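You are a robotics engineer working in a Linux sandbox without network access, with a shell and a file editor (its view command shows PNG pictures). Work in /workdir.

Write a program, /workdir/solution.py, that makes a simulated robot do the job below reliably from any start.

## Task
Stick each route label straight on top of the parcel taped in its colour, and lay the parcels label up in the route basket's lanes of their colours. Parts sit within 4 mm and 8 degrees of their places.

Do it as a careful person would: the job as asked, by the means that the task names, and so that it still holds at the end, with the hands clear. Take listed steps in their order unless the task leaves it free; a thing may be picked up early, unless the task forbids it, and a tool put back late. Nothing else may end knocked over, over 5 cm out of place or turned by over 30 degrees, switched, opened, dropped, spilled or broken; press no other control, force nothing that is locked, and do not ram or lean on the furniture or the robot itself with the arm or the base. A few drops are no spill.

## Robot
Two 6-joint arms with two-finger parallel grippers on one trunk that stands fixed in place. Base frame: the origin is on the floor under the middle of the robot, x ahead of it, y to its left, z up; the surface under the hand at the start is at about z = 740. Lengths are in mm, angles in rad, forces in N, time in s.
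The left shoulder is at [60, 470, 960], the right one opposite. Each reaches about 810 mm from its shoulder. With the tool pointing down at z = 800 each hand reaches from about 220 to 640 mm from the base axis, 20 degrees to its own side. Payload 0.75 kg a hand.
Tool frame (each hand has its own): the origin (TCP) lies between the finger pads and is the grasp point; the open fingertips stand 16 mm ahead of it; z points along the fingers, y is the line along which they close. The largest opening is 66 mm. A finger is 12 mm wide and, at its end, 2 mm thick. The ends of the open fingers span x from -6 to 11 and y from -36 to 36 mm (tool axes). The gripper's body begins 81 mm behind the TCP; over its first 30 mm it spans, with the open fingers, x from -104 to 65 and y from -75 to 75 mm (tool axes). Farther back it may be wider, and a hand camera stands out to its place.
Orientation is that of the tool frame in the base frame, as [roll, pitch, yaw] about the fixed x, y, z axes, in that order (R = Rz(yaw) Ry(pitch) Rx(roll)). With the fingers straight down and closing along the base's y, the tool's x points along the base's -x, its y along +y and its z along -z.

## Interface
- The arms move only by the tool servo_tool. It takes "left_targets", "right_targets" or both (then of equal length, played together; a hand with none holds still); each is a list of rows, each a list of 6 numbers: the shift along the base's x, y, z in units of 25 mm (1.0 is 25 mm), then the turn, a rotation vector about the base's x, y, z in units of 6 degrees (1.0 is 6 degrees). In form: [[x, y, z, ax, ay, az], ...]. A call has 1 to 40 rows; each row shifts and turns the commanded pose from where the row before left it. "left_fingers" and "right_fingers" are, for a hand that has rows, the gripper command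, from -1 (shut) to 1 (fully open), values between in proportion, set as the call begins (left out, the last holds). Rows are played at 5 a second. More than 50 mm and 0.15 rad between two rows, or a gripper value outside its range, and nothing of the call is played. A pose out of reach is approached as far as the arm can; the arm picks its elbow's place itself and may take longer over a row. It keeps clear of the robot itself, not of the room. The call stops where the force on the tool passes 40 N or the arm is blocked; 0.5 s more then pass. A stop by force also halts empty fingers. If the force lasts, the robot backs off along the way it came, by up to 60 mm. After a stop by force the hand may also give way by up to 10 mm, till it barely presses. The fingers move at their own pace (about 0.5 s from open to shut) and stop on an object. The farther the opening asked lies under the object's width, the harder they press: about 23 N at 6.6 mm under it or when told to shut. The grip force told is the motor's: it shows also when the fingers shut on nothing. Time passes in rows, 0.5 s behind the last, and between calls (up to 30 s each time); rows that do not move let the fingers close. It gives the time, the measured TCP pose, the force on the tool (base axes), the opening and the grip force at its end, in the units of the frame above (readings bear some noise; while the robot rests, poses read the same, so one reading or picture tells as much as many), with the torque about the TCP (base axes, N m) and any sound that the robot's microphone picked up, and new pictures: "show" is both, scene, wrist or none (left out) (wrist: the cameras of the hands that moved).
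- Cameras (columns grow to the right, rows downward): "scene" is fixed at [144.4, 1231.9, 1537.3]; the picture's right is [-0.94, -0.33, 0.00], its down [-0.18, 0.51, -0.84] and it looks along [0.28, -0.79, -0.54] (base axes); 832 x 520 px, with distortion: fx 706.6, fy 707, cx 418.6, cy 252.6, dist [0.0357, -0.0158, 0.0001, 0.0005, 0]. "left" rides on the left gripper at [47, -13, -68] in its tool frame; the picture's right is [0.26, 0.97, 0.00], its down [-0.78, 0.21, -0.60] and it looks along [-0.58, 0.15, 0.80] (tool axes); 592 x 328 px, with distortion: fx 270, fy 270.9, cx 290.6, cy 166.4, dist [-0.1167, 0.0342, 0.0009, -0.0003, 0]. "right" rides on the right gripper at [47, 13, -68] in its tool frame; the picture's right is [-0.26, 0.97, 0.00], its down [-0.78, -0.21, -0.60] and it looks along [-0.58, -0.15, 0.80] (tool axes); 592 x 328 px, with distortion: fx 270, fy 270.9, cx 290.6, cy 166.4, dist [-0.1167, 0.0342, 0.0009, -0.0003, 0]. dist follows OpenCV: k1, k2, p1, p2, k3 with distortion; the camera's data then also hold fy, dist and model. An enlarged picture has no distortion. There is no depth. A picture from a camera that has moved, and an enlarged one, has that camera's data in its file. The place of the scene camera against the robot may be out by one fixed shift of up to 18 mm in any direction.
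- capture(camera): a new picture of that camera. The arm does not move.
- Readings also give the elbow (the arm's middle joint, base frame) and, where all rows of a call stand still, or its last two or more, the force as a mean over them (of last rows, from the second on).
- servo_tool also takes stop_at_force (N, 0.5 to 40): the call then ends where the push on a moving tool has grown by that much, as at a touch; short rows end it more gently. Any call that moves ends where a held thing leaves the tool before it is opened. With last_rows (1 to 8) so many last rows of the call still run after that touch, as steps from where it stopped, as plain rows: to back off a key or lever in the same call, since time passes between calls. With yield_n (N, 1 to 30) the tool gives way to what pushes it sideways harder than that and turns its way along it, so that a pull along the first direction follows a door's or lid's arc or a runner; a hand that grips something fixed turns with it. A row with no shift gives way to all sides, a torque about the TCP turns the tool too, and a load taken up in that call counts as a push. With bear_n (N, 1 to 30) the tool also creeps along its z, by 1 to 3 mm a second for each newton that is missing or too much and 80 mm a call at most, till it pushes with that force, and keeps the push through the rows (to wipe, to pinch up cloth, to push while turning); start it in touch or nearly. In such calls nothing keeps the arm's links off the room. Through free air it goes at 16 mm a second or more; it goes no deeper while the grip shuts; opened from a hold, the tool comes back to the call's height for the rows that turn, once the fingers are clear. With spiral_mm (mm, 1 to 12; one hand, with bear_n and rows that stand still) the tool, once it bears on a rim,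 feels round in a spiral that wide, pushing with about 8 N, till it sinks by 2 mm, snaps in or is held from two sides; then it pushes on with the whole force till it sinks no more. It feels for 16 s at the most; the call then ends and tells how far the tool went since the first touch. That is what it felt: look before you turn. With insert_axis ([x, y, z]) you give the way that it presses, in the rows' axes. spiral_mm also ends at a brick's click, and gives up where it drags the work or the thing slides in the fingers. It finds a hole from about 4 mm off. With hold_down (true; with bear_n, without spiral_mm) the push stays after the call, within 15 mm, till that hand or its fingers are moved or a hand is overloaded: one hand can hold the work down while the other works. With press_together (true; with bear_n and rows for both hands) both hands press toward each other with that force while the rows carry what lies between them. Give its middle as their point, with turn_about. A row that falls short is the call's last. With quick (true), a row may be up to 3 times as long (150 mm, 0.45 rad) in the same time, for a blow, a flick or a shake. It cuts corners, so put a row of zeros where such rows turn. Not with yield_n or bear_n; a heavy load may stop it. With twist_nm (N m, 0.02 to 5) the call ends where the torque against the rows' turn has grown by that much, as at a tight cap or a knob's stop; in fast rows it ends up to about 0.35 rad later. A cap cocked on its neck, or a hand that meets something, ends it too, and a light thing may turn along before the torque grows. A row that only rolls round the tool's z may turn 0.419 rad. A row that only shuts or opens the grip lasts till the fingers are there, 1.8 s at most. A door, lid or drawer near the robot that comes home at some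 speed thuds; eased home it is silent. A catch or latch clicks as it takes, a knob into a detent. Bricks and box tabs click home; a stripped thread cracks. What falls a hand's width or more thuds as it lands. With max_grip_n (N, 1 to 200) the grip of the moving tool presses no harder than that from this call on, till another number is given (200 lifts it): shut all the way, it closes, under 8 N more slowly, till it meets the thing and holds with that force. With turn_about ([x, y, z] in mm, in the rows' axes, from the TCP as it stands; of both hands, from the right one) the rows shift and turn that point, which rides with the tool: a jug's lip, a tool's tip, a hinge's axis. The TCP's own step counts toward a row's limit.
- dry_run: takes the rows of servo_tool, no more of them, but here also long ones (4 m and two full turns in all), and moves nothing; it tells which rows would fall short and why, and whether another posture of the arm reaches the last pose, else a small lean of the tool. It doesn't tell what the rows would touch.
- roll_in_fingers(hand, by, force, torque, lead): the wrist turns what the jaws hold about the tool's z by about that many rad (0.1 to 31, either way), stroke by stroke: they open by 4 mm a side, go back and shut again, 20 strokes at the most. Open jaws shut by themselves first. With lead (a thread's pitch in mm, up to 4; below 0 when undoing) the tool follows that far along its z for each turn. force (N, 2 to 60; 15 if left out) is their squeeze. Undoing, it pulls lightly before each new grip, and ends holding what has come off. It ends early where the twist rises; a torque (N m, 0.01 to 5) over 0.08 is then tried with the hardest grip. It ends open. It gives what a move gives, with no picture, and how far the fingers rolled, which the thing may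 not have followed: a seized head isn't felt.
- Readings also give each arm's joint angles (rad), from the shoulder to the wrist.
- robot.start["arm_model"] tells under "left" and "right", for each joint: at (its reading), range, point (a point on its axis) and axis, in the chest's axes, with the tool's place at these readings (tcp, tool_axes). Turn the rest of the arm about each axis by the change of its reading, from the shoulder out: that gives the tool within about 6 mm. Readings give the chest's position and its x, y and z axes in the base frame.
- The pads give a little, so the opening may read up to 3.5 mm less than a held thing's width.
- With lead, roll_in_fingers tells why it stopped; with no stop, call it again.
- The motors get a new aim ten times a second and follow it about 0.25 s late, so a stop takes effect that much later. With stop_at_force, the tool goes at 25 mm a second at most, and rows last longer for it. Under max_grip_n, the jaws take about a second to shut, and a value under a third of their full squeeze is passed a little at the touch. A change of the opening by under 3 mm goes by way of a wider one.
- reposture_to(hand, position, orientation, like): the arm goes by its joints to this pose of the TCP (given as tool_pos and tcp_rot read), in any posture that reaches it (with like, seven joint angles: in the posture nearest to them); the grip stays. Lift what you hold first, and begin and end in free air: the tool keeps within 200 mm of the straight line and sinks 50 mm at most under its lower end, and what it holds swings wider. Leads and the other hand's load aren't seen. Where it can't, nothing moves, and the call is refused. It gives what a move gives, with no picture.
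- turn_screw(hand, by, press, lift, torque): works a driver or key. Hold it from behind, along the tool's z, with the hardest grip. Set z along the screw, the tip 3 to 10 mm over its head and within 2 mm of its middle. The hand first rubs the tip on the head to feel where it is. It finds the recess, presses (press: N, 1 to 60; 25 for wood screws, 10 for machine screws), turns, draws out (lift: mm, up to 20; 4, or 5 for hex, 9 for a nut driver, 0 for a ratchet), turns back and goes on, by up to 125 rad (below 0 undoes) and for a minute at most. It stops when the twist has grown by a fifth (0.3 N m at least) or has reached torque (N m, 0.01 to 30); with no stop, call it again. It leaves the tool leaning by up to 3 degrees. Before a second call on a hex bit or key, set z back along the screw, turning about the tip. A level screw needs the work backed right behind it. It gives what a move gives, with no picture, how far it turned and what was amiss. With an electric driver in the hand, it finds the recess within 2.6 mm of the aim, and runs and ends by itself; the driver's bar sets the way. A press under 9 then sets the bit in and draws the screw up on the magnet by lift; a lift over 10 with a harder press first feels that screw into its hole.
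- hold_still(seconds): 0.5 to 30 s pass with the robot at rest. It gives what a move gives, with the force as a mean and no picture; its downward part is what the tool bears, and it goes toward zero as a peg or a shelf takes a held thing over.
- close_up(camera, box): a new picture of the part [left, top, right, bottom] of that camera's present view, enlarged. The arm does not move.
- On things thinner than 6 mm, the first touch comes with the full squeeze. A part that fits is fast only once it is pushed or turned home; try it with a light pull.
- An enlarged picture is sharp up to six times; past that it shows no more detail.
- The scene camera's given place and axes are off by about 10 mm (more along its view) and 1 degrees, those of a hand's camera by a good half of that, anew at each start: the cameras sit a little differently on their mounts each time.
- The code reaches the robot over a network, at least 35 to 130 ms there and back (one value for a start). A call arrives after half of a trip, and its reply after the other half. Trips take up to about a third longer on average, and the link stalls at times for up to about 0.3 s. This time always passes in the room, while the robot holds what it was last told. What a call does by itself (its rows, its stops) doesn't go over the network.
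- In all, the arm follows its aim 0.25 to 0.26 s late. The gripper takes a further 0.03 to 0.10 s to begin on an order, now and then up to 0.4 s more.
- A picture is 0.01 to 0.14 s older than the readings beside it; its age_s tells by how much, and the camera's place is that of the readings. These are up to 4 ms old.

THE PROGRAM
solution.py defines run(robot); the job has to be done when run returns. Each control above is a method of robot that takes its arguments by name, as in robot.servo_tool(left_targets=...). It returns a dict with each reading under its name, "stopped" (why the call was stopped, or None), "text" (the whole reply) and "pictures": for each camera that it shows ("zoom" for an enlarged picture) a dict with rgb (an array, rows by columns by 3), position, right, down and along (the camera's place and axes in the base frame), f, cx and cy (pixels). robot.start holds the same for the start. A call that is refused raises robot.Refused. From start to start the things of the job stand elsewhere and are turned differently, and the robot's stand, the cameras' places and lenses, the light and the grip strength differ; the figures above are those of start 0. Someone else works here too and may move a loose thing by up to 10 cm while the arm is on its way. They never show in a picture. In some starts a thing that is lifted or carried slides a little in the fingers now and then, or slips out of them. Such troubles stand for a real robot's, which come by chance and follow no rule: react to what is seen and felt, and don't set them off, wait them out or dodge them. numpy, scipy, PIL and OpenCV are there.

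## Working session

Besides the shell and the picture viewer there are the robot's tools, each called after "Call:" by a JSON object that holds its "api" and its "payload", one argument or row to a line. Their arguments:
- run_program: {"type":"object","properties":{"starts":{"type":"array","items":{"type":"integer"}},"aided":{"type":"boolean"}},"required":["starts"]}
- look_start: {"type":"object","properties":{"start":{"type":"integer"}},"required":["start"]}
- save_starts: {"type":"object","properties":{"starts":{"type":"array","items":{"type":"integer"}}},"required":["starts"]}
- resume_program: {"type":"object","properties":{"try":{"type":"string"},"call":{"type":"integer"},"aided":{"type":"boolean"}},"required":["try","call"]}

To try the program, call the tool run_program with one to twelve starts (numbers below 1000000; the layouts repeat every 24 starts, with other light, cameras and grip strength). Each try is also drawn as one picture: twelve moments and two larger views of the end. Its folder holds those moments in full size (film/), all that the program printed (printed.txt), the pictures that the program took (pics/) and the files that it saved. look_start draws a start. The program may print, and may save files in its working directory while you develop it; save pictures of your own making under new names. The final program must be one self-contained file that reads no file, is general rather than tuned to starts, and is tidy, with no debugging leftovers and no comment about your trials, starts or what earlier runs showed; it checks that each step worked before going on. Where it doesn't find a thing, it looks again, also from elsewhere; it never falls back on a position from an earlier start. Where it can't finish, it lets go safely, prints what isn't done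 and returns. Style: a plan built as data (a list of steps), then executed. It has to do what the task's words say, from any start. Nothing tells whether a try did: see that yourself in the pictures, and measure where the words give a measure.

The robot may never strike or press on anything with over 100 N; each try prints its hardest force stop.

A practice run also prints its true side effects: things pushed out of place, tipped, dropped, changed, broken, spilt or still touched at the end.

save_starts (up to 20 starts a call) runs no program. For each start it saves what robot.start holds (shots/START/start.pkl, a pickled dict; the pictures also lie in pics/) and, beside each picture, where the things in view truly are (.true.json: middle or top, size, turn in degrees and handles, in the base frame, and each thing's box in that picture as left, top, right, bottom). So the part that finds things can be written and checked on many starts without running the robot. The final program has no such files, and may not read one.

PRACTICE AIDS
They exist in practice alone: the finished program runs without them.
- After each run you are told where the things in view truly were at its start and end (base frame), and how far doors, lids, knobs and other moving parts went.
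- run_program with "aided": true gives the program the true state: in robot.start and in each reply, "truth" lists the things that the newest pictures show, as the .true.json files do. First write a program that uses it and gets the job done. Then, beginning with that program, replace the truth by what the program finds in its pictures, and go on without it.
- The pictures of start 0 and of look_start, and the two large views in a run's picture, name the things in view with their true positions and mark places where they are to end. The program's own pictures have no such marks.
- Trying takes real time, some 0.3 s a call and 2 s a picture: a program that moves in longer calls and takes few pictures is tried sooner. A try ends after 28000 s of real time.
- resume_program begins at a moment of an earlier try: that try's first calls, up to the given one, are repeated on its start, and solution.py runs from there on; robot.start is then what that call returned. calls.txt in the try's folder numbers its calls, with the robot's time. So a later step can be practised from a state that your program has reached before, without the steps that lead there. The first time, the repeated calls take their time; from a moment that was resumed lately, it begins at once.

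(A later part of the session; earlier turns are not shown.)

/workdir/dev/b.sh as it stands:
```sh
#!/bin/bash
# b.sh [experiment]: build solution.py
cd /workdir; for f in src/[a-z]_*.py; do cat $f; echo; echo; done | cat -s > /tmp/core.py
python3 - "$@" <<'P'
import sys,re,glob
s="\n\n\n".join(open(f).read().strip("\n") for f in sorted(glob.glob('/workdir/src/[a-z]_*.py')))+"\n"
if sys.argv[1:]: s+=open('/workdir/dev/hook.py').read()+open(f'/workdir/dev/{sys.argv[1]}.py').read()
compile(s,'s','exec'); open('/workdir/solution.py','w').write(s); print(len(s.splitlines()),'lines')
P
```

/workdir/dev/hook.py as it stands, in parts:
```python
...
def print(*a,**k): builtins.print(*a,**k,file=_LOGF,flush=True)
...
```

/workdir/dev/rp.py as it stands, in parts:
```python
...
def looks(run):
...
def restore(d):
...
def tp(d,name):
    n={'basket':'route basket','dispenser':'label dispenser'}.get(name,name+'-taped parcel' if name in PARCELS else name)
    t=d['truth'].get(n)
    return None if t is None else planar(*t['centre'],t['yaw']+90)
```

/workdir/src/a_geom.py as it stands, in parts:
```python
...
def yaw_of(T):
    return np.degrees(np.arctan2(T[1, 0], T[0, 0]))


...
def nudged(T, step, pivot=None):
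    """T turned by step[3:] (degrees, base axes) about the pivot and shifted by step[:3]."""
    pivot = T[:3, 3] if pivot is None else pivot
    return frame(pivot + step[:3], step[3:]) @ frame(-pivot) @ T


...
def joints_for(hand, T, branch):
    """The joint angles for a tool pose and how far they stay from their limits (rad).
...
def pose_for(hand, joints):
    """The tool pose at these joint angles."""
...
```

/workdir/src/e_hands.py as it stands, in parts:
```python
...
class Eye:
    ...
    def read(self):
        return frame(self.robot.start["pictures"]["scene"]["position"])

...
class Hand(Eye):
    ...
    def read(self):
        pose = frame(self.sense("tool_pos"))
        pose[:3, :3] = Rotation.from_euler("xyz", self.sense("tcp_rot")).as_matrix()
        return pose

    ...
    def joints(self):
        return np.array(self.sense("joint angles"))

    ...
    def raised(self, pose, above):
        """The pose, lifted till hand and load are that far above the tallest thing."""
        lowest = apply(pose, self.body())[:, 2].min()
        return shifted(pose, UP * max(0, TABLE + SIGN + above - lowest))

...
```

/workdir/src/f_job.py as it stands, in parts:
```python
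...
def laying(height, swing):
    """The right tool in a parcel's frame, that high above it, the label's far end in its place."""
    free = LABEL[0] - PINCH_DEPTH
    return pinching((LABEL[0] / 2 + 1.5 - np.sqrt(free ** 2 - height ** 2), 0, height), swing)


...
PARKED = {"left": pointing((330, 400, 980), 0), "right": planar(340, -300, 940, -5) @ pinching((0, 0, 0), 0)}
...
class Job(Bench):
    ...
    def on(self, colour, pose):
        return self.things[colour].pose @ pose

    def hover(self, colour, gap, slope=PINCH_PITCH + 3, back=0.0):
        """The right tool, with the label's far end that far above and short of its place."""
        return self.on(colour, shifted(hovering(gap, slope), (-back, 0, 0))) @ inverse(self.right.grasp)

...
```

```bash
cd /workdir; cat runs/036_start6/log.txt | cut -c1-220 | head -80; ls runs/036_start6; cat dev/rp.py dev/sum.py dev/m.py dev/sub.py
```

```text
== survey t 0.0 c 0 wall 0
 L1 c3 scene missed ['red', 'yellow', 'purple', 'orange'] err [-1.5 -4.3 10.3  0.4  0.  -0. ] bas:216/254~0.85 dis:270/276~0.95 gre:131/139~0.93
 L2 c8 scene missed ['red', 'yellow', 'purple', 'orange'] err [-0.5 -4.1 11.2  0.4  0.2 -0.1] bas:154/156~0.99 dis:272/278~0.95 gre:122/139~0.85
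 L3 c9 scene missed ['red'] err [ 2.5 -4.2  9.1  0.6  0.5 -0.1] bas:348/362~0.96 dis:39/44~0.75 yel:106/106~1.00 pur:96/123~0.58 ora:95/115~0.79
 L4 c10 scene missed ['red'] err [ 2.2 -5.8 12.6  0.5  0.5 -0.1] bas:314/325~0.97 dis:236/243~0.92 gre:124/139~0.87 yel:106/106~1.00 pur:97/123~0.60 ora:97/115~0.81
 L5 c14 left missed [] err [ 0.   0.  -0.  -3.2  1.4 -0.2] bas:367/368~0.99 dis:84/97~0.74 gre:137/138~0.99 pur:63/70~0.86 ora:25/25~1.00 red:112/122~0.91
 L6 c16 left missed [] err [-1.3 -1.5  0.9 -3.2  0.6 -0.4] bas:357/361~0.96 yel:31/31~1.00
 map-truth bas(-1,-2,0.8) dis(3,-0,0.5) gre(1,-4,1.4) yel(-3,-3,0.3) pur(-0,-3,0.3) ora(-3,-2,0.0) red(-0,-3,0.2)
== order t 26.8 c 16 wall 50
['red', 'yellow', 'purple', 'orange', 'green']
== fetch red t 26.8 c 16 wall 168
 L7 c17 scene missed [] err [  3.7 -10.6  12.7   0.5   0.4  -0.2] bas:322/362~0.89 dis:270/276~0.95 gre:138/139~0.99 yel:105/106~0.99 pur:95/112~0.60 ora:96/115~0.80
 L8 c20 left missed ['red'] err [ 1.9 -6.6  4.4 -2.3  2.6  0.7] yel:16/16~1.00 pur:93/102~0.57 ora:88/106~0.82 red:69/96~0.47
!! fetch red Trouble('the left camera does not see the red where it was') 
== recover t 61.3 c 20 wall 212
 L9 c25 scene missed [] err [  3.3 -11.   13.8   0.5   0.4  -0.2] bas:174/207~0.84 dis:270/276~0.95 gre:137/139~0.98 yel:79/82~0.96 pur:52/72~0.52 ora:47/58~0.78 red:111/116~0.72
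== fetch red t 66.8 c 25 wall 220
 L10 c26 scene missed [] err [  3.5 -10.9  14.4   0.4   0.5  -0.2] bas:172/207~0.83 dis:270/276~0.95 gre:136/139~0.97 yel:79/81~0.97 pur:52/72~0.52 ora:47/59~0.76 red:112/117~0.68
 L11 c29 left missed ['red'] err [ 1.5 -6.5  5.1 -2.2  2.5  0.7] pur:112/115~0.92 ora:80/107~0.75 red:70/97~0.47
!! fetch red Trouble('the left camera does not see the red where it was') 
== recover t 72.0 c 29 wall 239
 L12 c34 scene missed [] err [  3.6 -10.9  14.7   0.4   0.5  -0.2] bas:188/217~0.87 dis:270/276~0.95 gre:136/139~0.97 yel:64/65~0.98 pur:51/66~0.59 ora:49/61~0.78 red:107/115~0.71
== fetch red t 77.6 c 34 wall 246
 L13 c35 scene missed [] err [  3.8 -10.9  15.    0.4   0.5  -0.2] bas:185/217~0.85 dis:270/276~0.95 gre:137/139~0.98 yel:64/65~0.98 pur:51/66~0.59 ora:49/61~0.78 red:109/115~0.72
 L14 c38 left missed ['red'] err [ 0.3 -6.4  4.9 -2.1  2.2  0.6] pur:111/114~0.92 ora:71/88~0.81 red:69/95~0.45
!! fetch red Trouble('the left camera does not see the red where it was') 
== recover t 82.9 c 38 wall 263
 L15 c43 scene missed [] err [  4.  -11.2  15.    0.4   0.5  -0.2] bas:198/236~0.84 dis:270/276~0.95 gre:134/139~0.96 yel:50/51~0.98 pur:46/56~0.71 ora:47/57~0.81 red:106/117~0.66
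== fetch red t 88.2 c 43 wall 270
 L16 c44 scene missed [] err [  4.2 -11.2  15.    0.4   0.5  -0.2] bas:197/236~0.83 dis:270/276~0.95 gre:132/139~0.94 yel:50/51~0.98 pur:46/55~0.73 ora:47/57~0.81 red:104/117~0.66
 L17 c47 left missed ['red'] err [ 0.4 -6.3  4.9 -2.1  2.2  0.6] pur:111/113~0.94 ora:71/89~0.80 red:71/96~0.45
!! fetch red Trouble('the left camera does not see the red where it was') 
== let_go t 92.8 c 47 wall 281
== recover t 92.8 c 47 wall 281
 L18 c52 scene missed [] err [  4.4 -11.3  15.1   0.4   0.5  -0.2] bas:196/235~0.83 dis:270/276~0.95 gre:136/139~0.97 yel:51/52~0.98 pur:46/56~0.73 ora:46/56~0.81 red:104/117~0.66
== retire t 98.1 c 52 wall 288
The red parcel is not done (fetch: the left camera does not see the red where it was).
fetch ('red',) L8: the left camera does not see the red where it was
fetch ('red',) L11: the left camera does not see the red where it was
fetch ('red',) L14: the left camera does not see the red where it was
fetch ('red',) L17: the left camera does not see the red where it was
wall 290 red yel gre pur ora
L001_scene.jpg
L002_scene.jpg
L003_scene.jpg
L004_scene.jpg
L005_left.jpg
L006_left.jpg
L007_scene.jpg
L008_left.jpg
L009_scene.jpg
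L010_scene.jpg
L011_left.jpg
L012_scene.jpg
L013_scene.jpg
L014_left.jpg
L015_scene.jpg
L016_scene.jpg
L017_left.jpg
L018_scene.jpg
calls.txt
film
film.png
log.txt
looks.pkl
pics
printed.txt
solution.py
"replay looks of a run offline"
import glob,json,pickle,sys,zlib,os,time
exec(open('/workdir/dev/dbg.py').read())
for f in sorted(glob.glob('/workdir/src/[e-z]_*.py')): exec(open(f).read())
def looks(run):
    run=glob.glob(f'/workdir/runs/{run}*')[0]; out=[]
    pics=[p for p in sorted(glob.glob(run+'/pics/*.png'),key=lambda p:int(os.path.basename(p).split('_')[0])) if not os.path.basename(p).startswith('000_')]
    with open(run+'/looks.pkl','rb') as f:
        while True:
            try: d=pickle.loads(zlib.decompress(pickle.load(f)))
            except EOFError: break
            d['pic']=pics[d['n']-1] if d['n']<=len(pics) else None; out.append(d)
    return {d['L']:d for d in out}
def mk(d):
    if d is None: return None
    t=Thing.__new__(Thing); t.__dict__.update(d); t.edges=t.edges.astype(float); return t
class FR: pass
def restore(d):
    r=FR(); r.start={'pictures':{'scene':{'position':d['scene_at']}}}
    job=Job(r); job.reading=d['reading']; job.anchored=d['anchored']; job.things={n:mk(t) for n,t in d['things'].items()}
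    for e in (job.scene,*job.hands):
        for k,x in d['eyes'][e.name].items(): setattr(e,k,copy.copy(x))
        e.load=mk(e.load)
        if e.load and e.load.name in job.things: e.load=job.things[e.load.name]
    eye={e.name:e for e in (job.scene,*job.hands)}[d['eye']]
    def view(part=None):
        v=View.__new__(View); v.__dict__.update(copy.deepcopy(d['view'])); v.rgb=cv2.imread(d['pic'])[...,::-1].copy(); v.image=cv2.GaussianBlur(features(v.rgb),(0,0),0.8); return v
    eye.view=view
    return job,eye
def tp(d,name):
    n={'basket':'route basket','dispenser':'label dispenser'}.get(name,name+'-taped parcel' if name in PARCELS else name)
    t=d['truth'].get(n)
    return None if t is None else planar(*t['centre'],t['yaw']+90)
"summary of runs: troubles and own measures"
import sys,glob,re
for run in sorted(sum((glob.glob(f'/workdir/runs/{a}*') for a in sys.argv[1:]),[])):
    print('---',run.split('/')[-1]); L=open(run+'/log.txt').read().split('\n'); last='';n='';fol='';out=[]
    for l in L:
        m=re.match(r' L(\d+)',l)
        if m: n=m.group(1)
        m=re.search(r'label on parcel \[(.*?)\] (\S+)',l)
        if m: last=' '.join(m.group(1).split())+' '+m.group(2)
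        if 'follow' in l: fol=' '.join(l.split('[')[1].split()[:3])
        if l.startswith('!!') or '[stop]' in l: print('  ',f'L{n}',l[:120].replace('Trouble',''))
        if l.startswith('RESULT'):
            w=re.sub(r'\s+',' ',l).replace('[ ','[').split('own'); 
            if w[0].split()[1] not in out: out.append(w[0].split()[1]); print('  ',w[0][7:10],'label',last,'| follow',fol,'| lane',w[0].split('lane')[1],'own',w[1])
"montage: m.py out cols scale files..."
import sys
from PIL import Image,ImageDraw
out,cols,w=sys.argv[1],int(sys.argv[2]),int(sys.argv[3]); fs=sys.argv[4:]
ims=[Image.open(f).convert('RGB') for f in fs]
ims=[m.resize((w,int(m.height*w/m.width)),Image.LANCZOS) for m in ims]
h=max(m.height for m in ims); rows=(len(ims)+cols-1)//cols
W=Image.new('RGB',(cols*w,rows*h))
for i,(m,f) in enumerate(zip(ims,fs)):
    ImageDraw.Draw(m).text((3,3),f.split('/')[-1],fill=(255,255,0)); W.paste(m,((i%cols)*w,(i//cols)*h))
W.save('/workdir/tmp/'+out+'.png')
import os
os.chdir('/workdir/src')
def sub(f,a,b):
    s=open(f).read(); assert s.count(a)==1,(f,s.count(a),a); open(f,'w').write(s.replace(a,b))
def cut(f,a,b,new):
    "replace from a up to (not including) b"
    s=open(f).read(); i=s.index(a); j=len(s) if b is None else s.index(b,i); open(f,'w').write(s[:i]+new+s[j:])
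```

```bash
cd /workdir; R=runs/036_start6; python3 dev/m.py a 2 888 $R/L005_left.jpg $R/L008_left.jpg $R/L011_left.jpg $R/L009_scene.jpg
```

```text
(no output)
```

View /workdir/tmp/a.png

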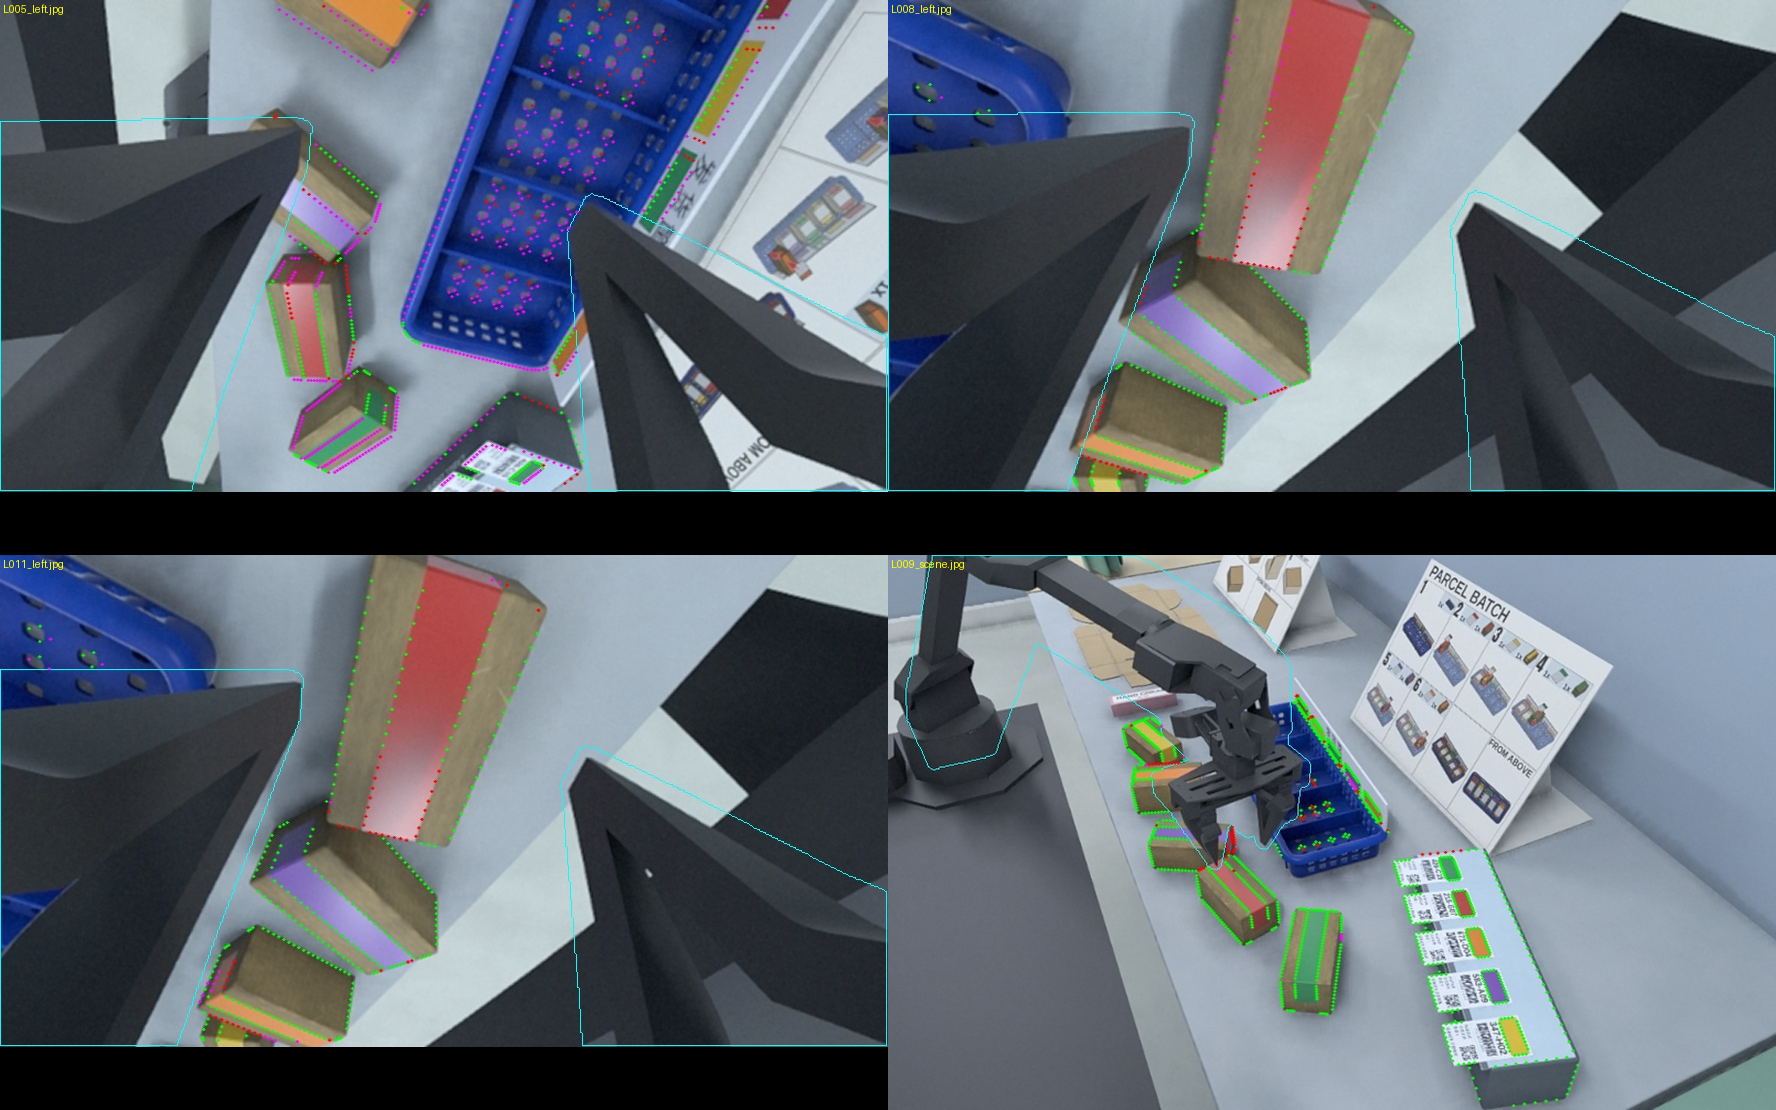

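```bash
cd /workdir; R=runs/036_start10; grep -n "stick red" $R/log.txt | head -2; awk '/== stick red/{f=1} f' $R/log.txt | cut -c1-200 | grep -v "^  File\|^    \S\|^      *\^" | head -70; grep -n "repost" $R/calls.txt | tail -22 | cut -c1-330
```

```text
85:== stick red t 314.6 c 204 wall 602
92:!! stick red Trouble('the red has been moved') 
== stick red t 314.6 c 204 wall 602
   [short] 212 right hand out of reach, approached as far as the arm can: row 2 (row 2: joint 6 at its end (1 is at the shoulder)
   [short] 213 right hand out of reach, approached as far as the arm can: row 1 (row 1: joint 6 at its end (1 is at the shoulder)
   [short] 214 right hand out of reach, approached as far as the arm can: row 1 (row 1: joint 6 at its end (1 is at the shoulder)
 L50 c215 right missed [] err [12.3 -6.9  1.9  3.1  7.  -4.8] bas:64/67~0.96 gre:38/38~1.00 red:90/93~0.96
 L51 c218 left missed [] err [4.  0.3 2.7 1.  2.1 4.6] bas:55/55~1.00 gre:56/56~1.00 dis:19/19~1.00 red:73/80~0.90
 L52 c220 left missed [] err [4.7 1.4 2.9 0.8 2.4 4.6] bas:33/33~1.00 gre:63/68~0.89 dis:21/21~1.00 red:55/55~1.00
!! stick red Trouble('the red has been moved') 
== recover t 335.1 c 220 wall 636
 L53 c225 scene missed [] err [ 27.7 -14.  -14.   -0.1   0.3  -0.2] bas:45/50~0.91 yel:114/119~0.95 gre:71/79~0.56 pur:112/113~0.94 dis:195/203~0.92
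== stick red t 338.9 c 225 wall 643
== fetch red t 338.9 c 225 wall 643
 L54 c226 scene missed [] err [ 27.3 -13.8 -13.2  -0.1   0.3  -0.2] bas:45/49~0.92 yel:107/119~0.89 gre:72/81~0.56 pur:112/112~1.00 dis:195/202~0.92
!! fetch red Refused('it found no way there; nothing moved') Traceback (most recent call last):
                         ~~~~~~~~~~~~~~~~~~~~~~~^
        hand=self.name, position=goal[:3, 3].tolist(), like=joints.tolist(),
        orientation=Rotation.from_matrix(goal[:3, :3]).as_euler("xyz").tolist())
           ~~~~~~~~~~~~^^
Refused: it found no way there; nothing moved

During handling of the above exception, another exception occurred:

Traceback (most recent call last):
Refused: it found no way there; nothing moved

During handling of the above exception, another exception occurred:

Traceback (most recent call last):
Refused: it found no way there; nothing moved

!! stick red Refused('it found no way there; nothing moved') Traceback (most recent call last):
                         ~~~~~~~~~~~~~~~~~~~~~~~^
        hand=self.name, position=goal[:3, 3].tolist(), like=joints.tolist(),
        orientation=Rotation.from_matrix(goal[:3, :3]).as_euler("xyz").tolist())
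           ~~~~~~~~~~~~^^
Refused: it found no way there; nothing moved

During handling of the above exception, another exception occurred:

Traceback (most recent call last):
Refused: it found no way there; nothing moved

During handling of the above exception, another exception occurred:

Traceback (most recent call last):
Refused: it found no way there; nothing moved

== recover t 343.9 c 228 wall 655
 L55 c231 scene missed [] err [ 27.1 -13.7 -12.5  -0.1   0.4  -0.2] bas:52/62~0.90 yel:108/119~0.89 gre:70/79~0.55 pur:112/112~1.00 dis:185/193~0.91
== stick red t 345.9 c 231 wall 659
== fetch red t 345.9 c 231 wall 659
4:4 7.3 s reposture_to
6:6 11.6 s reposture_to
40:40 92.5 s reposture_to
143:143 238.9 s reposture_to
157:157 261.3 s reposture_to
162:162 267.0 s reposture_to
174:174 280.0 s reposture_to
175:175 281.5 s reposture_to
176:176 284.1 s reposture_to
207:207 319.2 s reposture_to
208:208 321.1 s reposture_to
209:209 323.3 s reposture_to
210:210 325.5 s reposture_to
241:241 362.8 s reposture_to
242:242 365.1 s reposture_to
243:243 367.2 s reposture_to
244:244 369.8 s reposture_to
```

```bash
cd /workdir; R=runs/036_start10; sed -n 1,84p $R/log.txt | grep "==\|RESULT\|^\[\|!!\|short" | cut -c1-160; python3 dev/m.py a 3 640 $R/L050_right.jpg $R/L051_left.jpg $R/L052_left.jpg $R/L053_scene.jpg $R/L054_scene.jpg $R/L056_scene.jpg; cat > /tmp/t.py <<'E'
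exec(open('/workdir/dev/rp.py').read())
L=looks('036_start10')
for n in (50,51,52,53,54,56):
    job,eye=restore(L[n]); print(n,'red',job.things['red'].at,yaw_of(job.things['red'].pose),'true',tp(L[n],'red')[:3,3],yaw_of(tp(L[n],'red')),'green',tp(L[n],'green')[:3,3],yaw_of(tp(L[n],'green')))
    for h in job.hands: print('   ',h.name,h.read[:3,3].round(),h.joints.round(2).tolist())
print(L[54]['job']['swing'], job.things['basket'].at, yaw_of(job.things['basket'].pose), job.things['dispenser'].at,yaw_of(job.things['dispenser'].pose))
E
python3 /tmp/t.py
```

```text
== survey t 0.0 c 0 wall 0
== order t 22.5 c 11 wall 71
['orange', 'red', 'green', 'yellow', 'purple']
== fetch orange t 22.5 c 11 wall 208
== peel orange t 82.6 c 37 wall 271
== stick orange t 102.7 c 51 wall 299
== smooth orange t 142.5 c 86 wall 369
== file orange t 179.4 c 104 wall 411
RESULT orange label [0.  0.  0.5 0. ] lane [-0.2 -1.5  3.5  0. ] own [-0.2 -1.8]
== fetch red t 231.4 c 140 wall 491
== stroke red t 231.4 c 141 wall 496
== peel red t 296.1 c 190 wall 578
50 red [440.   78.5 790. ] 60.47060193230128 true [434.  76. 765.] -121.0 green [330.  52. 768.] -81.0
    left [330. 398. 987.] [0.25, -0.21, 0.0, 2.05, 0.01, 1.34, 0.16]
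    right [383.   8. 896.] [0.87, 0.48, 0.0, 1.72, -1.92, -0.33, -3.06]
51 red [440.1  78.5 790. ] 60.407288075032525 true [434.  76. 765.] -121.0 green [330.  52. 768.] -81.0
    left [460. 124. 865.] [0.55, 0.71, 0.0, 1.22, 0.48, 1.26, 1.35]
    right [382.   8. 895.] [0.87, 0.48, 0.0, 1.72, -1.92, -0.34, -3.06]
52 red [439.8  78.4 790. ] 60.164695626581675 true [464.  32. 765.] -118.99999999999997 green [330.  52. 768.] -81.0
    left [456. 109. 841.] [0.55, 0.76, 0.0, 1.24, 0.56, 1.19, 1.3]
    right [382.   8. 895.] [0.87, 0.48, 0.0, 1.72, -1.92, -0.34, -3.06]
53 red [470.5  35.  790. ] 61.849216634956484 true [482.   5. 765.] -118.99999999999997 green [330.  52. 768.] -81.0
    left [455. 109. 871.] [0.55, 0.72, 0.0, 1.2, 0.55, 1.26, 1.33]
    right [382.   8. 913.] [0.87, 0.44, 0.0, 1.71, -2.03, -0.36, -2.94]
54 red [470.5  35.  790. ] 61.849216634956484 true [482.   5. 765.] -118.99999999999997 green [330.  52. 768.] -81.0
    left [455. 109. 871.] [0.55, 0.72, 0.0, 1.2, 0.55, 1.26, 1.33]
    right [382.   8. 913.] [0.87, 0.44, 0.0, 1.71, -2.03, -0.36, -2.94]
56 red [470.5  35.  790. ] 61.849216634956484 true [482.   5. 765.] -118.99999999999997 green [330.  52. 768.] -81.0
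    left [455. 109. 891.] [0.56, 0.69, 0.0, 1.18, 0.54, 1.31, 1.36]
    right [383.  10. 954.] [0.87, 0.38, 0.0, 1.65, -2.27, -0.43, -2.68]
10 [551.1 353.2 740. ] 172.89574504013262 [554.8 -81.4 815.4] -9.233109740345153
```

View /workdir/tmp/a.png

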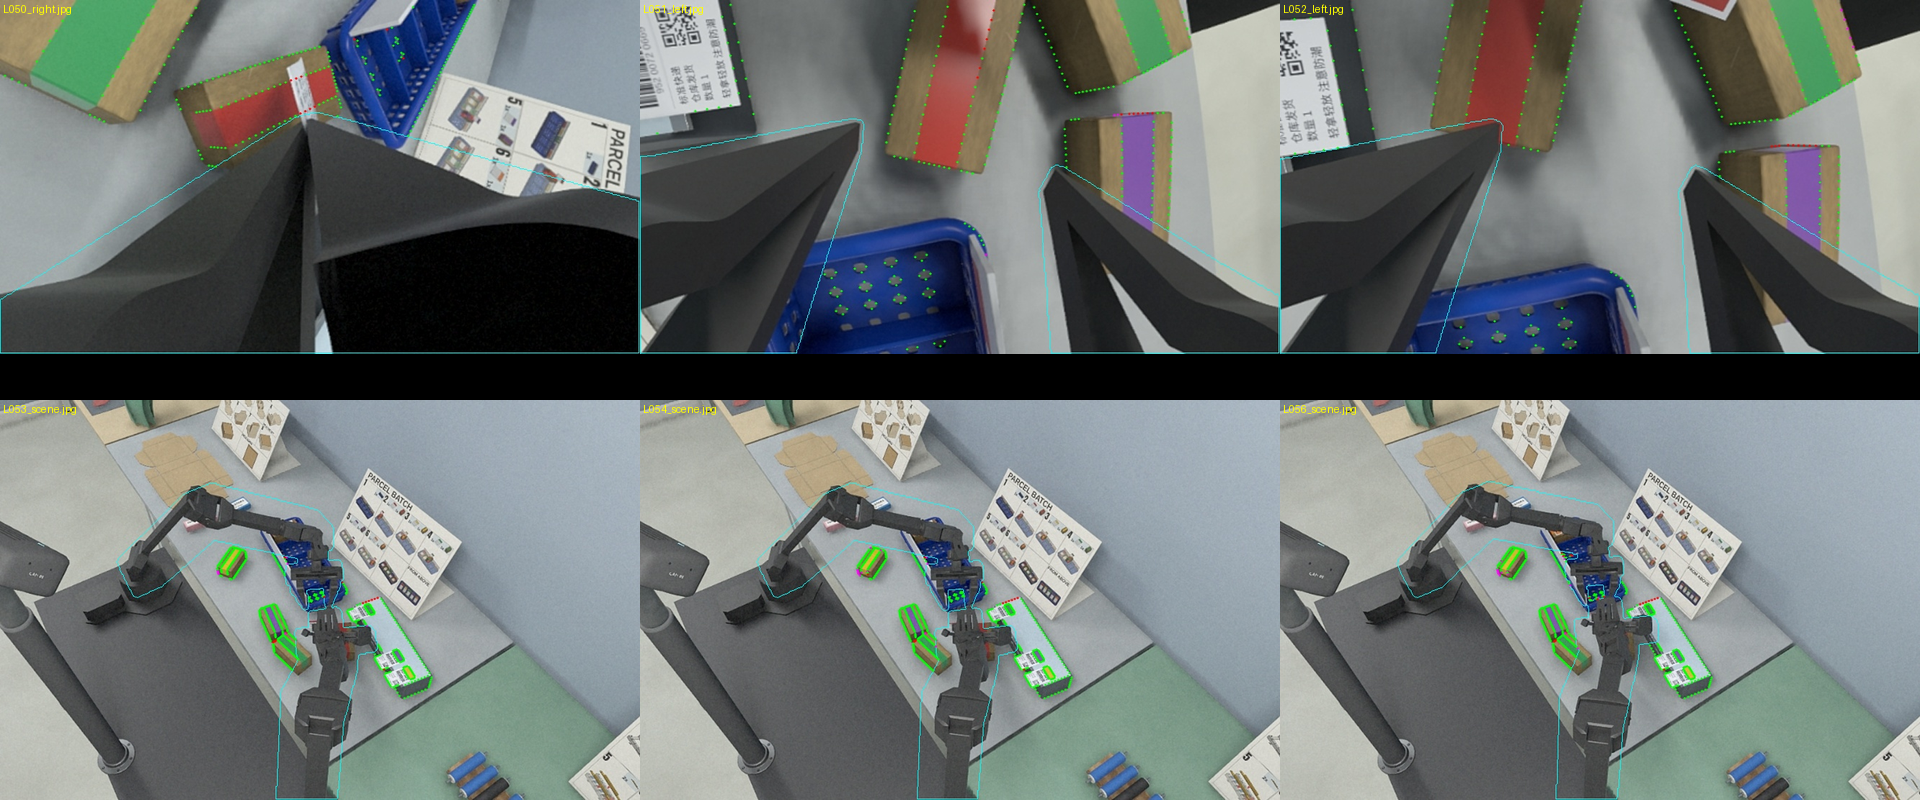

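```bash
cd /workdir; cat > /tmp/t.py <<'E'
exec(open('/workdir/dev/rp.py').read())
np.set_printoptions(precision=2,suppress=True)
L=looks('036_start10')
job,eye=restore(L[54]); r=job.right
g=joints_for('right',nudged(r.raised(PARKED['right'],60),-r.error),-1); print(g, r.joints, r.error)
for k in np.linspace(0,1,6):
    q=r.joints+(g[0]-r.joints)*k; print(k,pose_for('right',q)[:3,3],pose_for('right',q)[:3,2])
job,eye=restore(L[50]); r=job.right
print(r.error, r.errors[-1][1])
for T in (job.hover('red',40,back=60),job.hover('red',16),job.hover('red',0),job.on('red',laying(8,10))):
    print(joints_for('right',nudged(T,-r.error),-1), joints_for('right',T,-1)[1])
E
python3 /tmp/t.py; cat dev/res.py; cat dev/x3.py; sed -n 200,232p runs/036_start10/calls.txt
```

```text
(array([ 1.12, -0.24,  0.  ,  2.51,  1.86, -0.9 ,  0.37]), np.float64(0.5872083175999214)) [ 0.87  0.44  0.    1.71 -2.03 -0.36 -2.94] [  9.54 -16.27  -6.6    4.51   2.6   -5.91]
0.0 [381.51   8.74 912.71] [ 0.21  0.74 -0.64]
0.2 [329.7   25.01 979.09] [ 0.15  0.91 -0.39]
0.4 [ 327.28    7.26 1048.27] [ 0.34  0.93 -0.1 ]
0.6000000000000001 [ 356.59  -60.5  1076.32] [0.68 0.74 0.  ]
0.8 [ 369.19 -168.29 1039.54] [ 0.91  0.36 -0.18]
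1.0 [ 317.9  -282.63  956.45] [ 0.82 -0.03 -0.58]
[ 15.2  -11.8   -2.63   3.28   5.69  -5.92] [ 11.16 -16.2   -6.75   4.84   2.97  -5.7 ]
(array([ 0.87,  0.52,  0.  ,  1.69, -1.81, -0.33,  3.11]), np.float64(-0.0592950811310482)) -0.04669301735319298
(array([ 0.89,  0.73,  0.  ,  1.39, -2.05, -0.35, -2.9 ]), np.float64(0.15344783534142925)) 0.13711198992453033
(array([ 0.89,  0.76,  0.  ,  1.4 , -1.97, -0.33, -2.99]), np.float64(0.061943919182629426)) 0.042560474663562164
(array([ 0.89,  0.79,  0.  ,  1.48, -1.64, -0.31,  2.95]), np.float64(0.1049388237535327)) 0.1113880616545817
"res.py RUN L experiment: build solution.py that restores the job as it was at look L; the experiment defines go(job)"
import sys,subprocess,base64,re
exec(open('/workdir/dev/rp.py').read())
run,l,x=sys.argv[1],int(sys.argv[2]),sys.argv[3]
d=looks(run)[l]; d.pop('view'); folder=glob.glob(f'/workdir/runs/{run}*')[0]
call=int(re.search(rf' L{l} c(\d+)',open(folder+'/log.txt').read()).group(1))
j=json.load(open(folder+'/pics/000_scene.json'))
st=int(folder.split('start')[-1]); pic=dict(start(st%24)['pictures']['scene']); pic.pop('rgb')
for k in pic:
    if k in j: pic[k]=j[k]
d['scene_pic']=pic
open('/workdir/dev/_r.py','w').write(f'''
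import base64,zlib
STATE=pickle.loads(zlib.decompress(base64.b64decode({base64.b64encode(zlib.compress(pickle.dumps(d)))!r})))
def mk(d):
    if d is None: return None
    t=Thing.__new__(Thing); t.__dict__.update(d); t.edges=t.edges.astype(float); return t
def run(robot):
    d=STATE; r=Spy(robot); r.start=dict(r.start); r.start['pictures']=dict(scene=dict(d['scene_pic'],rgb=np.zeros((520,832,3),np.uint8))); r.n={call-1}
    job=Job(r); job.anchored=d['anchored']; job.things={{n:mk(t) for n,t in d['things'].items()}}
    job.reading=r.hold_still(seconds=0.5)
    for k,v in d.get('job',{{}}).items(): setattr(job,k,v)
    for e in (job.scene,*job.hands):
        for k,x in d['eyes'][e.name].items(): setattr(e,k,x)
        e.load=mk(e.load)
        if e.load and e.load.name in job.things: e.load=job.things[e.load.name]
    try: go(job)
    except Exception: print(traceback.format_exc()); say(traceback.format_exc()[-300:])
'''+open(f'/workdir/dev/{x}.py').read())
subprocess.run(['/workdir/dev/b.sh','_r']); print(os.path.basename(folder),'call',call-1)
def go(job):
    c='red'; r=job.right
    slope=job.aim(c); job.lay(c,slope)
    say(job.reading['text'][:900]); say([k for k in job.reading if not k.startswith(('left','right'))])
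    say(joints_for('right',r.read,-1))
200 310.4 s servo_tool
201 310.5 s capture
202 312.0 s servo_tool
203 314.6 s servo_tool
204 314.7 s capture
205 315.5 s servo_tool
206 316.5 s servo_tool
207 319.2 s reposture_to
208 321.1 s reposture_to
209 323.3 s reposture_to
210 325.5 s reposture_to
211 326.3 s servo_tool
212 327.3 s servo_tool
213 328.2 s servo_tool
214 329.0 s servo_tool
215 329.1 s capture
216 330.3 s servo_tool
217 333.7 s servo_tool
218 333.8 s capture
219 335.1 s servo_tool
220 335.2 s capture
221 336.6 s servo_tool
222 337.3 s servo_tool
223 338.2 s servo_tool
224 338.9 s servo_tool
225 339.0 s capture
226 339.4 s capture
227 342.9 s servo_tool
228 343.9 s servo_tool
229 345.1 s servo_tool
230 345.9 s servo_tool
231 346.0 s capture
232 346.3 s capture
```

```bash
cd /workdir; R=runs/036_start10; awk '/== fetch red/{f=1} /== stick red/{f=0} f' $R/log.txt | cut -c1-170 | head -32; python3 dev/sum.py 036_start14 036_start9 036_start4 036_start12 036_start16 036_start3; grep -B12 -A6 '^!! stick green' runs/036_start14/log.txt | cut -c1-200
```

```text
== fetch red t 231.4 c 140 wall 491
 L37 c141 scene missed [] err [ 28.1 -16.1 -13.9  -0.    0.4  -0.2] yel:108/119~0.90 gre:130/139~0.66 pur:112/112~1.00 ora:78/102~0.65 dis:246/250~0.97 red:80/80~1.00
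== stroke red t 231.4 c 141 wall 496
 L38 c146 right missed [] err [ 2.7 -6.1 -0.2  2.1  1.8 -7.1] gre:104/115~0.70 pur:45/45~1.00 red:85/87~0.88
 L39 c154 right missed [] err [ 4.5 -4.2  0.7  1.9  2.2 -7.1] gre:45/48~0.68 dis:18/18~1.00 red:94/98~0.95
 L40 c165 left missed [] err [ 7.2 -1.2  3.6 -1.7  0.7  4.9] gre:26/36~0.72 red:86/106~0.75
 L41 c168 left missed [] err [ 7.3 -2.1  3.9 -2.   0.3  4.8] gre:21/33~0.57 red:93/102~0.89
      settle 2.0 [ 0.7  0.3 34.7  0. ] -> [ 0.7  0.3 34.7  0. ] 0 F [-0.3, 1.2, 2.2]
 L42 c180 left missed [] err [ 5.2 -1.3  2.3  0.6  2.   4.5] gre:61/61~1.00 pur:38/38~1.00
 L43 c182 left missed [] err [ 5.1 -1.2  2.   0.6  2.   4.5] gre:41/43~0.94 pur:36/36~1.00
 L44 c184 left missed [] err [ 4.8 -1.3  1.8  0.4  2.   4.5] gre:25/27~0.91 pur:26/26~1.00
      settle 2.5 [-1.3  0.3  8.5 -0.2] -> [-1.3  0.3  8.5 -0.2] 0 F [1.9, -1.0, 1.1]
 L45 c186 left missed [] err [ 4.8 -1.2  2.1  0.4  2.   4.4] gre:17/20~0.85 pur:15/15~1.00
      settle 4.0 [ 0.1 -1.5  0.2 -0. ] -> [ 0.1 -1.5  0.2 -0. ] 0 F [-6.5, 4.6, 3.3]
 L46 c190 left missed [] err [5.1 1.  2.2 0.4 1.9 5.1] bas:22/22~1.00 gre:75/75~1.00 pur:38/38~1.00 red:101/103~0.98
== peel red t 296.1 c 190 wall 578
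 L47 c195 right missed [] err [ 10.7 -16.3  -6.6   4.6   3.1  -5.7] dis:124/127~0.98
 L48 c198 right missed [] err [ 11.3 -16.7  -6.8   4.9   3.   -5.7] dis:93/97~0.96
 L49 c201 right missed [] err [ 11.2 -16.2  -6.8   4.8   3.   -5.7] dis:65/68~0.95
== fetch red t 338.9 c 225 wall 643
 L54 c226 scene missed [] err [ 27.3 -13.8 -13.2  -0.1   0.3  -0.2] bas:45/49~0.92 yel:107/119~0.89 gre:72/81~0.56 pur:112/112~1.00 dis:195/202~0.92
!! fetch red Refused('it found no way there; nothing moved') Traceback (most recent call last):
  File "solution.py", line 959, in reposture
    self.bench.reading = self.robot.reposture_to(
                         ~~~~~~~~~~~~~~~~~~~~~~~^
        hand=self.name, position=goal[:3, 3].tolist(), like=joints.tolist(),
        ^^^^^^^^^^^^^^^^^^^^^^^^^^^^^^^^^^^^^^^^^^^^^^^^^^^^^^^^^^^^^^^^^^^^
        orientation=Rotation.from_matrix(goal[:3, :3]).as_euler("xyz").tolist())
        ^^^^^^^^^^^^^^^^^^^^^^^^^^^^^^^^^^^^^^^^^^^^^^^^^^^^^^^^^^^^^^^^^^^^^^^^
  File "solution.py", line 1749, in g
    rep=f(**k); s.note(rep); s.n+=1; s.last=rep
--- 036_start12
   pur label -1.2 -1.4 0.1 | follow 1.1 -0.1 0.8 | lane  [-0.3 1. 4. 180. ]  own  [0.7 0.6]
   red label -1.2 -1.3 0.2 | follow -0.1 -0.2 0.3 | lane  [1.6 1. 4. -1. ]  own  [0.5 0.8]
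   L69 !! fetch orange ('the orange has been moved') 
   ora label -0.8 0.4 0.4 | follow 0.7 0.7 0.5 | lane  [-0.6 -0. 3.5 -0. ]  own  [0.9 -0.7]
   gre label -0.5 0.6 0.3 | follow -0.3 -0.6 -0.6 | lane  [0. 1. 4. 180.]  own  [-0.6 0.5]
   yel label -1.8 -1.6 -0.4 | follow -1. -1.1 -1.6 | lane  [1.3 -1. 4. -0. ]  own  [0.6 -1.1]
--- 036_start14
   yel label 0.5 -0.7 0.3 | follow 0.1 -0.7 1.1 | lane  [2.8 -0.4 4. 0. ]  own  [1.3 -0.2]
   pur label 1.1 1.5 -2.4 | follow -0.3 -0.4 -0.6 | lane  [1.6 -0.4 4. 180. ]  own  [-1.3 -0.5]
   ora label 0.6 1.3 -2.4 | follow -1.7 0.6 2.3 | lane  [0.6 -2.7 3.5 -2. ]  own  [-1.4 -2.1]
   L124 !! stick green ('the right hand was held up on its way') 
   gre label 0.2 -0.3 0.3 | follow -1.4 -0.5 -1. | lane  [0. 0. 4. 180.]  own  [-0.3 0.4]
   red label -0.5 -0.2 0.1 | follow 0.1 -0.6 0.5 | lane  [0.3 -0.2 4. 180. ]  own  [0.3 0.4]
--- 036_start16
   red label -0.1 -0.4 0.1 | follow -0.2 0.2 1.1 | lane  [1.9 0.3 4. -1. ]  own  [1.1 0.8]
   yel label 0.1 -1. -0.2 | follow 0.2 0.5 0.2 | lane  [0.9 0.7 4. -180. ]  own  [0.3 1. ]
   pur label -0.8 1.5 0.3 | follow -1.1 -0.4 -2.5 | lane  [-0.9 -0.7 4. -0. ]  own  [-0.9 -0.7]
   L102 !! fetch orange ('the orange has been moved') 
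   ora label 0.1 -1.4 -0.0 | follow 0.1 0.5 0.3 | lane  [-0.8 -1.2 3.5 -1. ]  own  [0.4 -1.1]
   gre label -0.3 -0.9 0.2 | follow -0.1 -0.3 0.6 | lane  [-0.9 -1.1 4. -1. ]  own  [-0.7 -0.4]
--- 036_start3
   red label -0.9 -0.4 0.3 | follow 0.1 0.9 3.2 | lane  [1.8 1.2 4. 0. ]  own  [-0.2 1.6]
   yel label -0.2 -0.2 0.9 | follow 0.2 -0.2 0.5 | lane  [0.5 1.7 4. -1. ]  own  [0.3 2. ]
   pur label -0.5 0.5 0.7 | follow 0.1 0.4 0.5 | lane  [0.6 -0.8 4. -180. ]  own  [0.3 -0.7]
   ora label -1.5 -0.2 0.4 | follow -0.2 -0.1 0.2 | lane  [-0.7 -0.4 3.5 -180. ]  own  [0.2 -0.9]
   gre label -0.2 -0.9 0.1 | follow -0.3 -0.8 -0.7 | lane  [1.1 0.9 4. -1. ]  own  [-0.1 0. ]
--- 036_start4
   pur label -0. 0.5 0.0 | follow -0.5 -0.1 0.5 | lane  [0.1 0. 4. -0. ]  own  [0.9 -0.3]
   yel label 0.2 -0.7 -0.0 | follow -0.3 0.3 0.2 | lane  [0.2 -0.9 4. 180. ]  own  [0.5 -1.2]
   red label -0.7 0.5 0.2 | follow -0.2 0.5 1.1 | lane  [0.1 -0.9 4. -0. ]  own  [-0.2 -0.4]
   ora label -0.6 -1. -0.0 | follow -0. -0.4 -0.1 | lane  [-2.6 -1. 3.5 180. ]  own  [-0.3 -0.3]
   gre label -1.9 1.4 0.3 | follow 0.1 0.2 0.5 | lane  [-1.3 0.6 4. -0. ]  own  [-0.5 0.4]
--- 036_start9
   gre label -0.6 -1.8 0.4 | follow 0.1 1.6 2.9 | lane  [-1.2 0.7 4. -0. ]  own  [-1.2 -0. ]
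   yel label 0.1 -0.3 0.7 | follow -0.1 -0.8 0.2 | lane  [0.3 0.3 4. 1. ]  own  [0.3 0.1]
   L69 !! fetch purple ('the left camera does not see the purple where it was') 
   pur label -1. -0.3 0.5 | follow -1.4 -0.1 0.3 | lane  [0.4 0.9 4. -0. ]  own  [-0.6 0.2]
   red label -0.3 -1.3 0.3 | follow 1.1 0. 0.4 | lane  [-2.6 0.7 4. -0. ]  own  [-1.7 0.6]
   ora label -0.4 -0.1 0.3 | follow -0.7 0.6 1.6 | lane  [1.4 -0.1 3.5 -179. ]  own  [0.9 -0.7]
      settle 2.5 [ 1.   0.5 10.4  0. ] -> [ 1.   0.5 10.4  0. ] 0 F [-5.1, 5.4, 0.7]
 L117 c459 left missed [] err [ 0.8  5.1  3.  -2.2  4.1 -0.5] 
      settle 4.0 [ 3.4 -0.   2.2 -0.5] -> [ 3.4 -0.   2.2 -0.5] 0 F [-4.1, 4.9, 7.9]
 L118 c463 left missed [] err [-1.8  1.7  2.4 -2.4  0.6 -0.6] bas:15/28~0.69 pur:62/73~0.72 gre:93/93~1.00
== peel green t 680.2 c 463 wall 1157
 L119 c469 right missed [] err [-0.7  4.3  2.6  0.8  0.2 -0.1] dis:136/142~1.00
 L120 c472 right missed [] err [-0.6  4.5  1.8  0.7  0.1 -0.1] dis:102/107~0.99
 L121 c475 right missed [] err [-0.7  4.2  1.9  0.7  0.  -0.1] dis:86/88~1.00
== stick green t 701.3 c 478 wall 1186
 L122 c480 right missed [] err [-1.6 10.1  6.2  0.5  1.  -0.9] bas:82/100~0.80 yel:28/58~0.70 pur:92/124~0.57 gre:82/85~0.95
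 L123 c484 left missed [] err [ 1.4  2.2  1.7 -2.3  0.9  0.3] bas:18/18~1.00 pur:32/35~0.83 gre:90/92~0.97
 L124 c487 left missed [] err [ 0.3  1.5  1.6 -2.   0.3  0.2] gre:89/92~0.96
!! stick green Trouble('the right hand was held up on its way') 
== recover t 714.2 c 488 wall 1206
 L125 c493 scene missed ['orange'] err [ 6.1  1.3 18.7 -0.3 -0.1  0.2] bas:48/56~0.85 dis:105/140~0.85 yel:77/118~0.65 pur:84/137~0.66 gre:62/64~0.96 red:118/125~0.93
 L126 c496 scene missed [] err [ 5.5 -0.6 22.5 -0.3 -0.1  0.1] bas:15/18~0.83 dis:109/143~0.83 ora:69/83~0.67 gre:86/86~1.00 red:98/102~0.96
== stick green t 733.9 c 496 wall 1243
 L127 c499 right missed [] err [-5.5  5.5  5.4  0.6  0.6 -0.4] bas:89/102~0.87 pur:84/125~0.63 gre:88/90~0.97
 L128 c503 left missed [] err [-3.1  0.3  2.8 -2.3 -0.8  0.6] bas:22/24~0.92 pur:36/41~0.70 gre:86/88~0.97
```

```bash
cd /workdir; R=runs/036_start14; S=runs/036_start9; python3 dev/m.py a 3 640 $R/L122_right.jpg $R/L124_left.jpg $R/L125_scene.jpg $S/L068*.jpg $S/L069*.jpg $S/L070*.jpg; grep -B8 -A6 '^!! fetch purple' $S/log.txt | cut -c1-200; sed -n 486,490p $R/calls.txt; cat > /tmp/t.py <<'E'
exec(open('/workdir/dev/rp.py').read())
np.set_printoptions(precision=2,suppress=True)
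L=looks('036_start14')
for n in (122,124,125,127,129,130):
    job,eye=restore(L[n]); r=job.right
    print(n,r.read[:3,3],r.joints, r.error, job.things['green'].at,yaw_of(job.things['green'].pose))
job,eye=restore(L[124]); r=job.right
for T in (r.pose,job.hover('green',20,back=30),job.hover('green',16),job.hover('green',0),job.on('green',laying(8,job.swing))):
    print(T[:3,3],joints_for('right',nudged(T,-r.error),-1))
E
python3 /tmp/t.py
```

```text
 L65 c255 left missed [] err [-1.7  2.2 -1.4 -3.2 -2.1  5.3] bas:67/90~0.91
      settle 1.1 [-2.2  1.4 -0.5 -0. ] -> [-0.  -0.  -0.4 -0. ] 1 F [2.7, 0.0, 6.2]
 L66 c260 left missed [] err [-0.9  1.9 -1.2 -3.2 -1.9  5.3] bas:131/134~1.00 yel:114/127~0.77 gre:48/57~0.75
RESULT yellow label [-1.  -0.3 -0.   0. ] lane [0.3 0.3 4.  1. ] own [0.3 0.1]
== fetch purple t 386.8 c 260 wall 686
 L67 c261 scene missed [] err [-13.5 -17.8  11.5   0.2   0.   -0.1] bas:126/138~0.99 dis:223/223~1.00 red:108/108~1.00 yel:57/64~0.78 gre:52/55~0.91 pur:37/37~1.00 ora:111/115~0.95
 L68 c264 left missed [] err [ 5.1 -7.9 -0.4 -1.9 -0.6  6.8] bas:23/37~0.62 pur:91/105~0.60
 L69 c268 left missed ['purple'] err [ 5.5 -8.8  0.5 -2.  -0.7  7.4] pur:74/91~0.40 ora:68/104~0.58
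!! fetch purple Trouble('the left camera does not see the purple where it was') 
== recover t 398.9 c 268 wall 703
 L70 c274 scene missed [] err [-12.9 -17.7  10.4   0.2   0.1  -0. ] bas:324/346~0.96 dis:41/42~0.99 yel:126/138~0.85 gre:138/151~0.91 pur:75/76~0.99 ora:111/115~0.95
== fetch purple t 405.2 c 274 wall 711
 L71 c275 scene missed [] err [-12.5 -17.7  10.3   0.2   0.1  -0. ] bas:326/346~0.97 dis:40/42~0.99 yel:126/138~0.85 gre:141/151~0.91 pur:76/77~0.99 ora:111/115~0.95
 L72 c278 left missed [] err [  4.6 -10.1  -0.6  -1.6  -0.7   7. ] bas:25/41~0.61 pur:87/99~0.54 ora:72/117~0.61
 L73 c281 left missed [] err [ 4.6 -6.9  0.5 -1.9 -0.5  7.6] pur:75/89~0.55 ora:69/109~0.55
486 711.8 s servo_tool
487 711.9 s capture
488 714.2 s servo_tool
489 716.6 s servo_tool
490 717.7 s servo_tool
122 [322.7 106.2 886.7] [ 1.27  0.66  0.    1.45  1.93 -0.43  0.07] [ 3.99  8.76  6.15  0.86  1.39 -0.58] [399.61 156.63 796.  ] 29.440131817755457
124 [322.1 107.5 888.5] [ 1.27  0.66  0.    1.45  1.91 -0.43  0.08] [-1.62 10.08  6.18  0.55  0.98 -0.93] [398.73 155.14 796.  ] 29.910316955248042
125 [340.7  89.  901.5] [ 1.23  0.61  0.    1.49  2.   -0.42 -0.04] [-0.18  3.63  1.68  0.58  0.1  -0.2 ] [398.79 155.14 796.  ] 29.807402215979277
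127 [327.3 106.8 885.9] [ 1.26  0.68  0.    1.42  2.02 -0.46 -0.04] [-0.18  3.63  1.68  0.58  0.1  -0.2 ] [396.44 153.13 796.  ] 30.181208075854645
129 [326.9 109.1 890.5] [ 1.26  0.67  0.    1.41  2.02 -0.45 -0.04] [-5.5   5.45  5.37  0.64  0.56 -0.43] [396.88 152.92 796.  ] 30.485941700444652
130 [384.9 134.3 858.9] [ 1.18  0.87  0.    1.14  2.21 -0.43 -0.3 ] [-5.5   5.45  5.37  0.64  0.56 -0.43] [396.88 152.92 796.  ] 30.374981427913895
[320.48 117.58 894.68] (array([ 1.27,  0.66,  0.  ,  1.45,  1.91, -0.43,  0.09]), np.float64(0.3273118401862303))
[354.41 126.44 869.  ] (array([ 1.21,  0.77,  0.  ,  1.33,  1.99, -0.41, -0.04]), np.float64(0.3061592326967253))
[380.42 141.4  865.  ] (array([ 1.18,  0.85,  0.  ,  1.18,  2.14, -0.41, -0.23]), np.float64(0.31048439689401786))
[380.42 141.4  849.  ] (array([ 1.18,  0.88,  0.  ,  1.18,  2.08, -0.39, -0.16]), np.float64(0.2944433862204757))
[366.12 136.38 813.85] (array([ 1.25,  0.98,  0.  ,  1.1 ,  1.99, -0.62, -0.03]), np.float64(0.23627446268555707))
```

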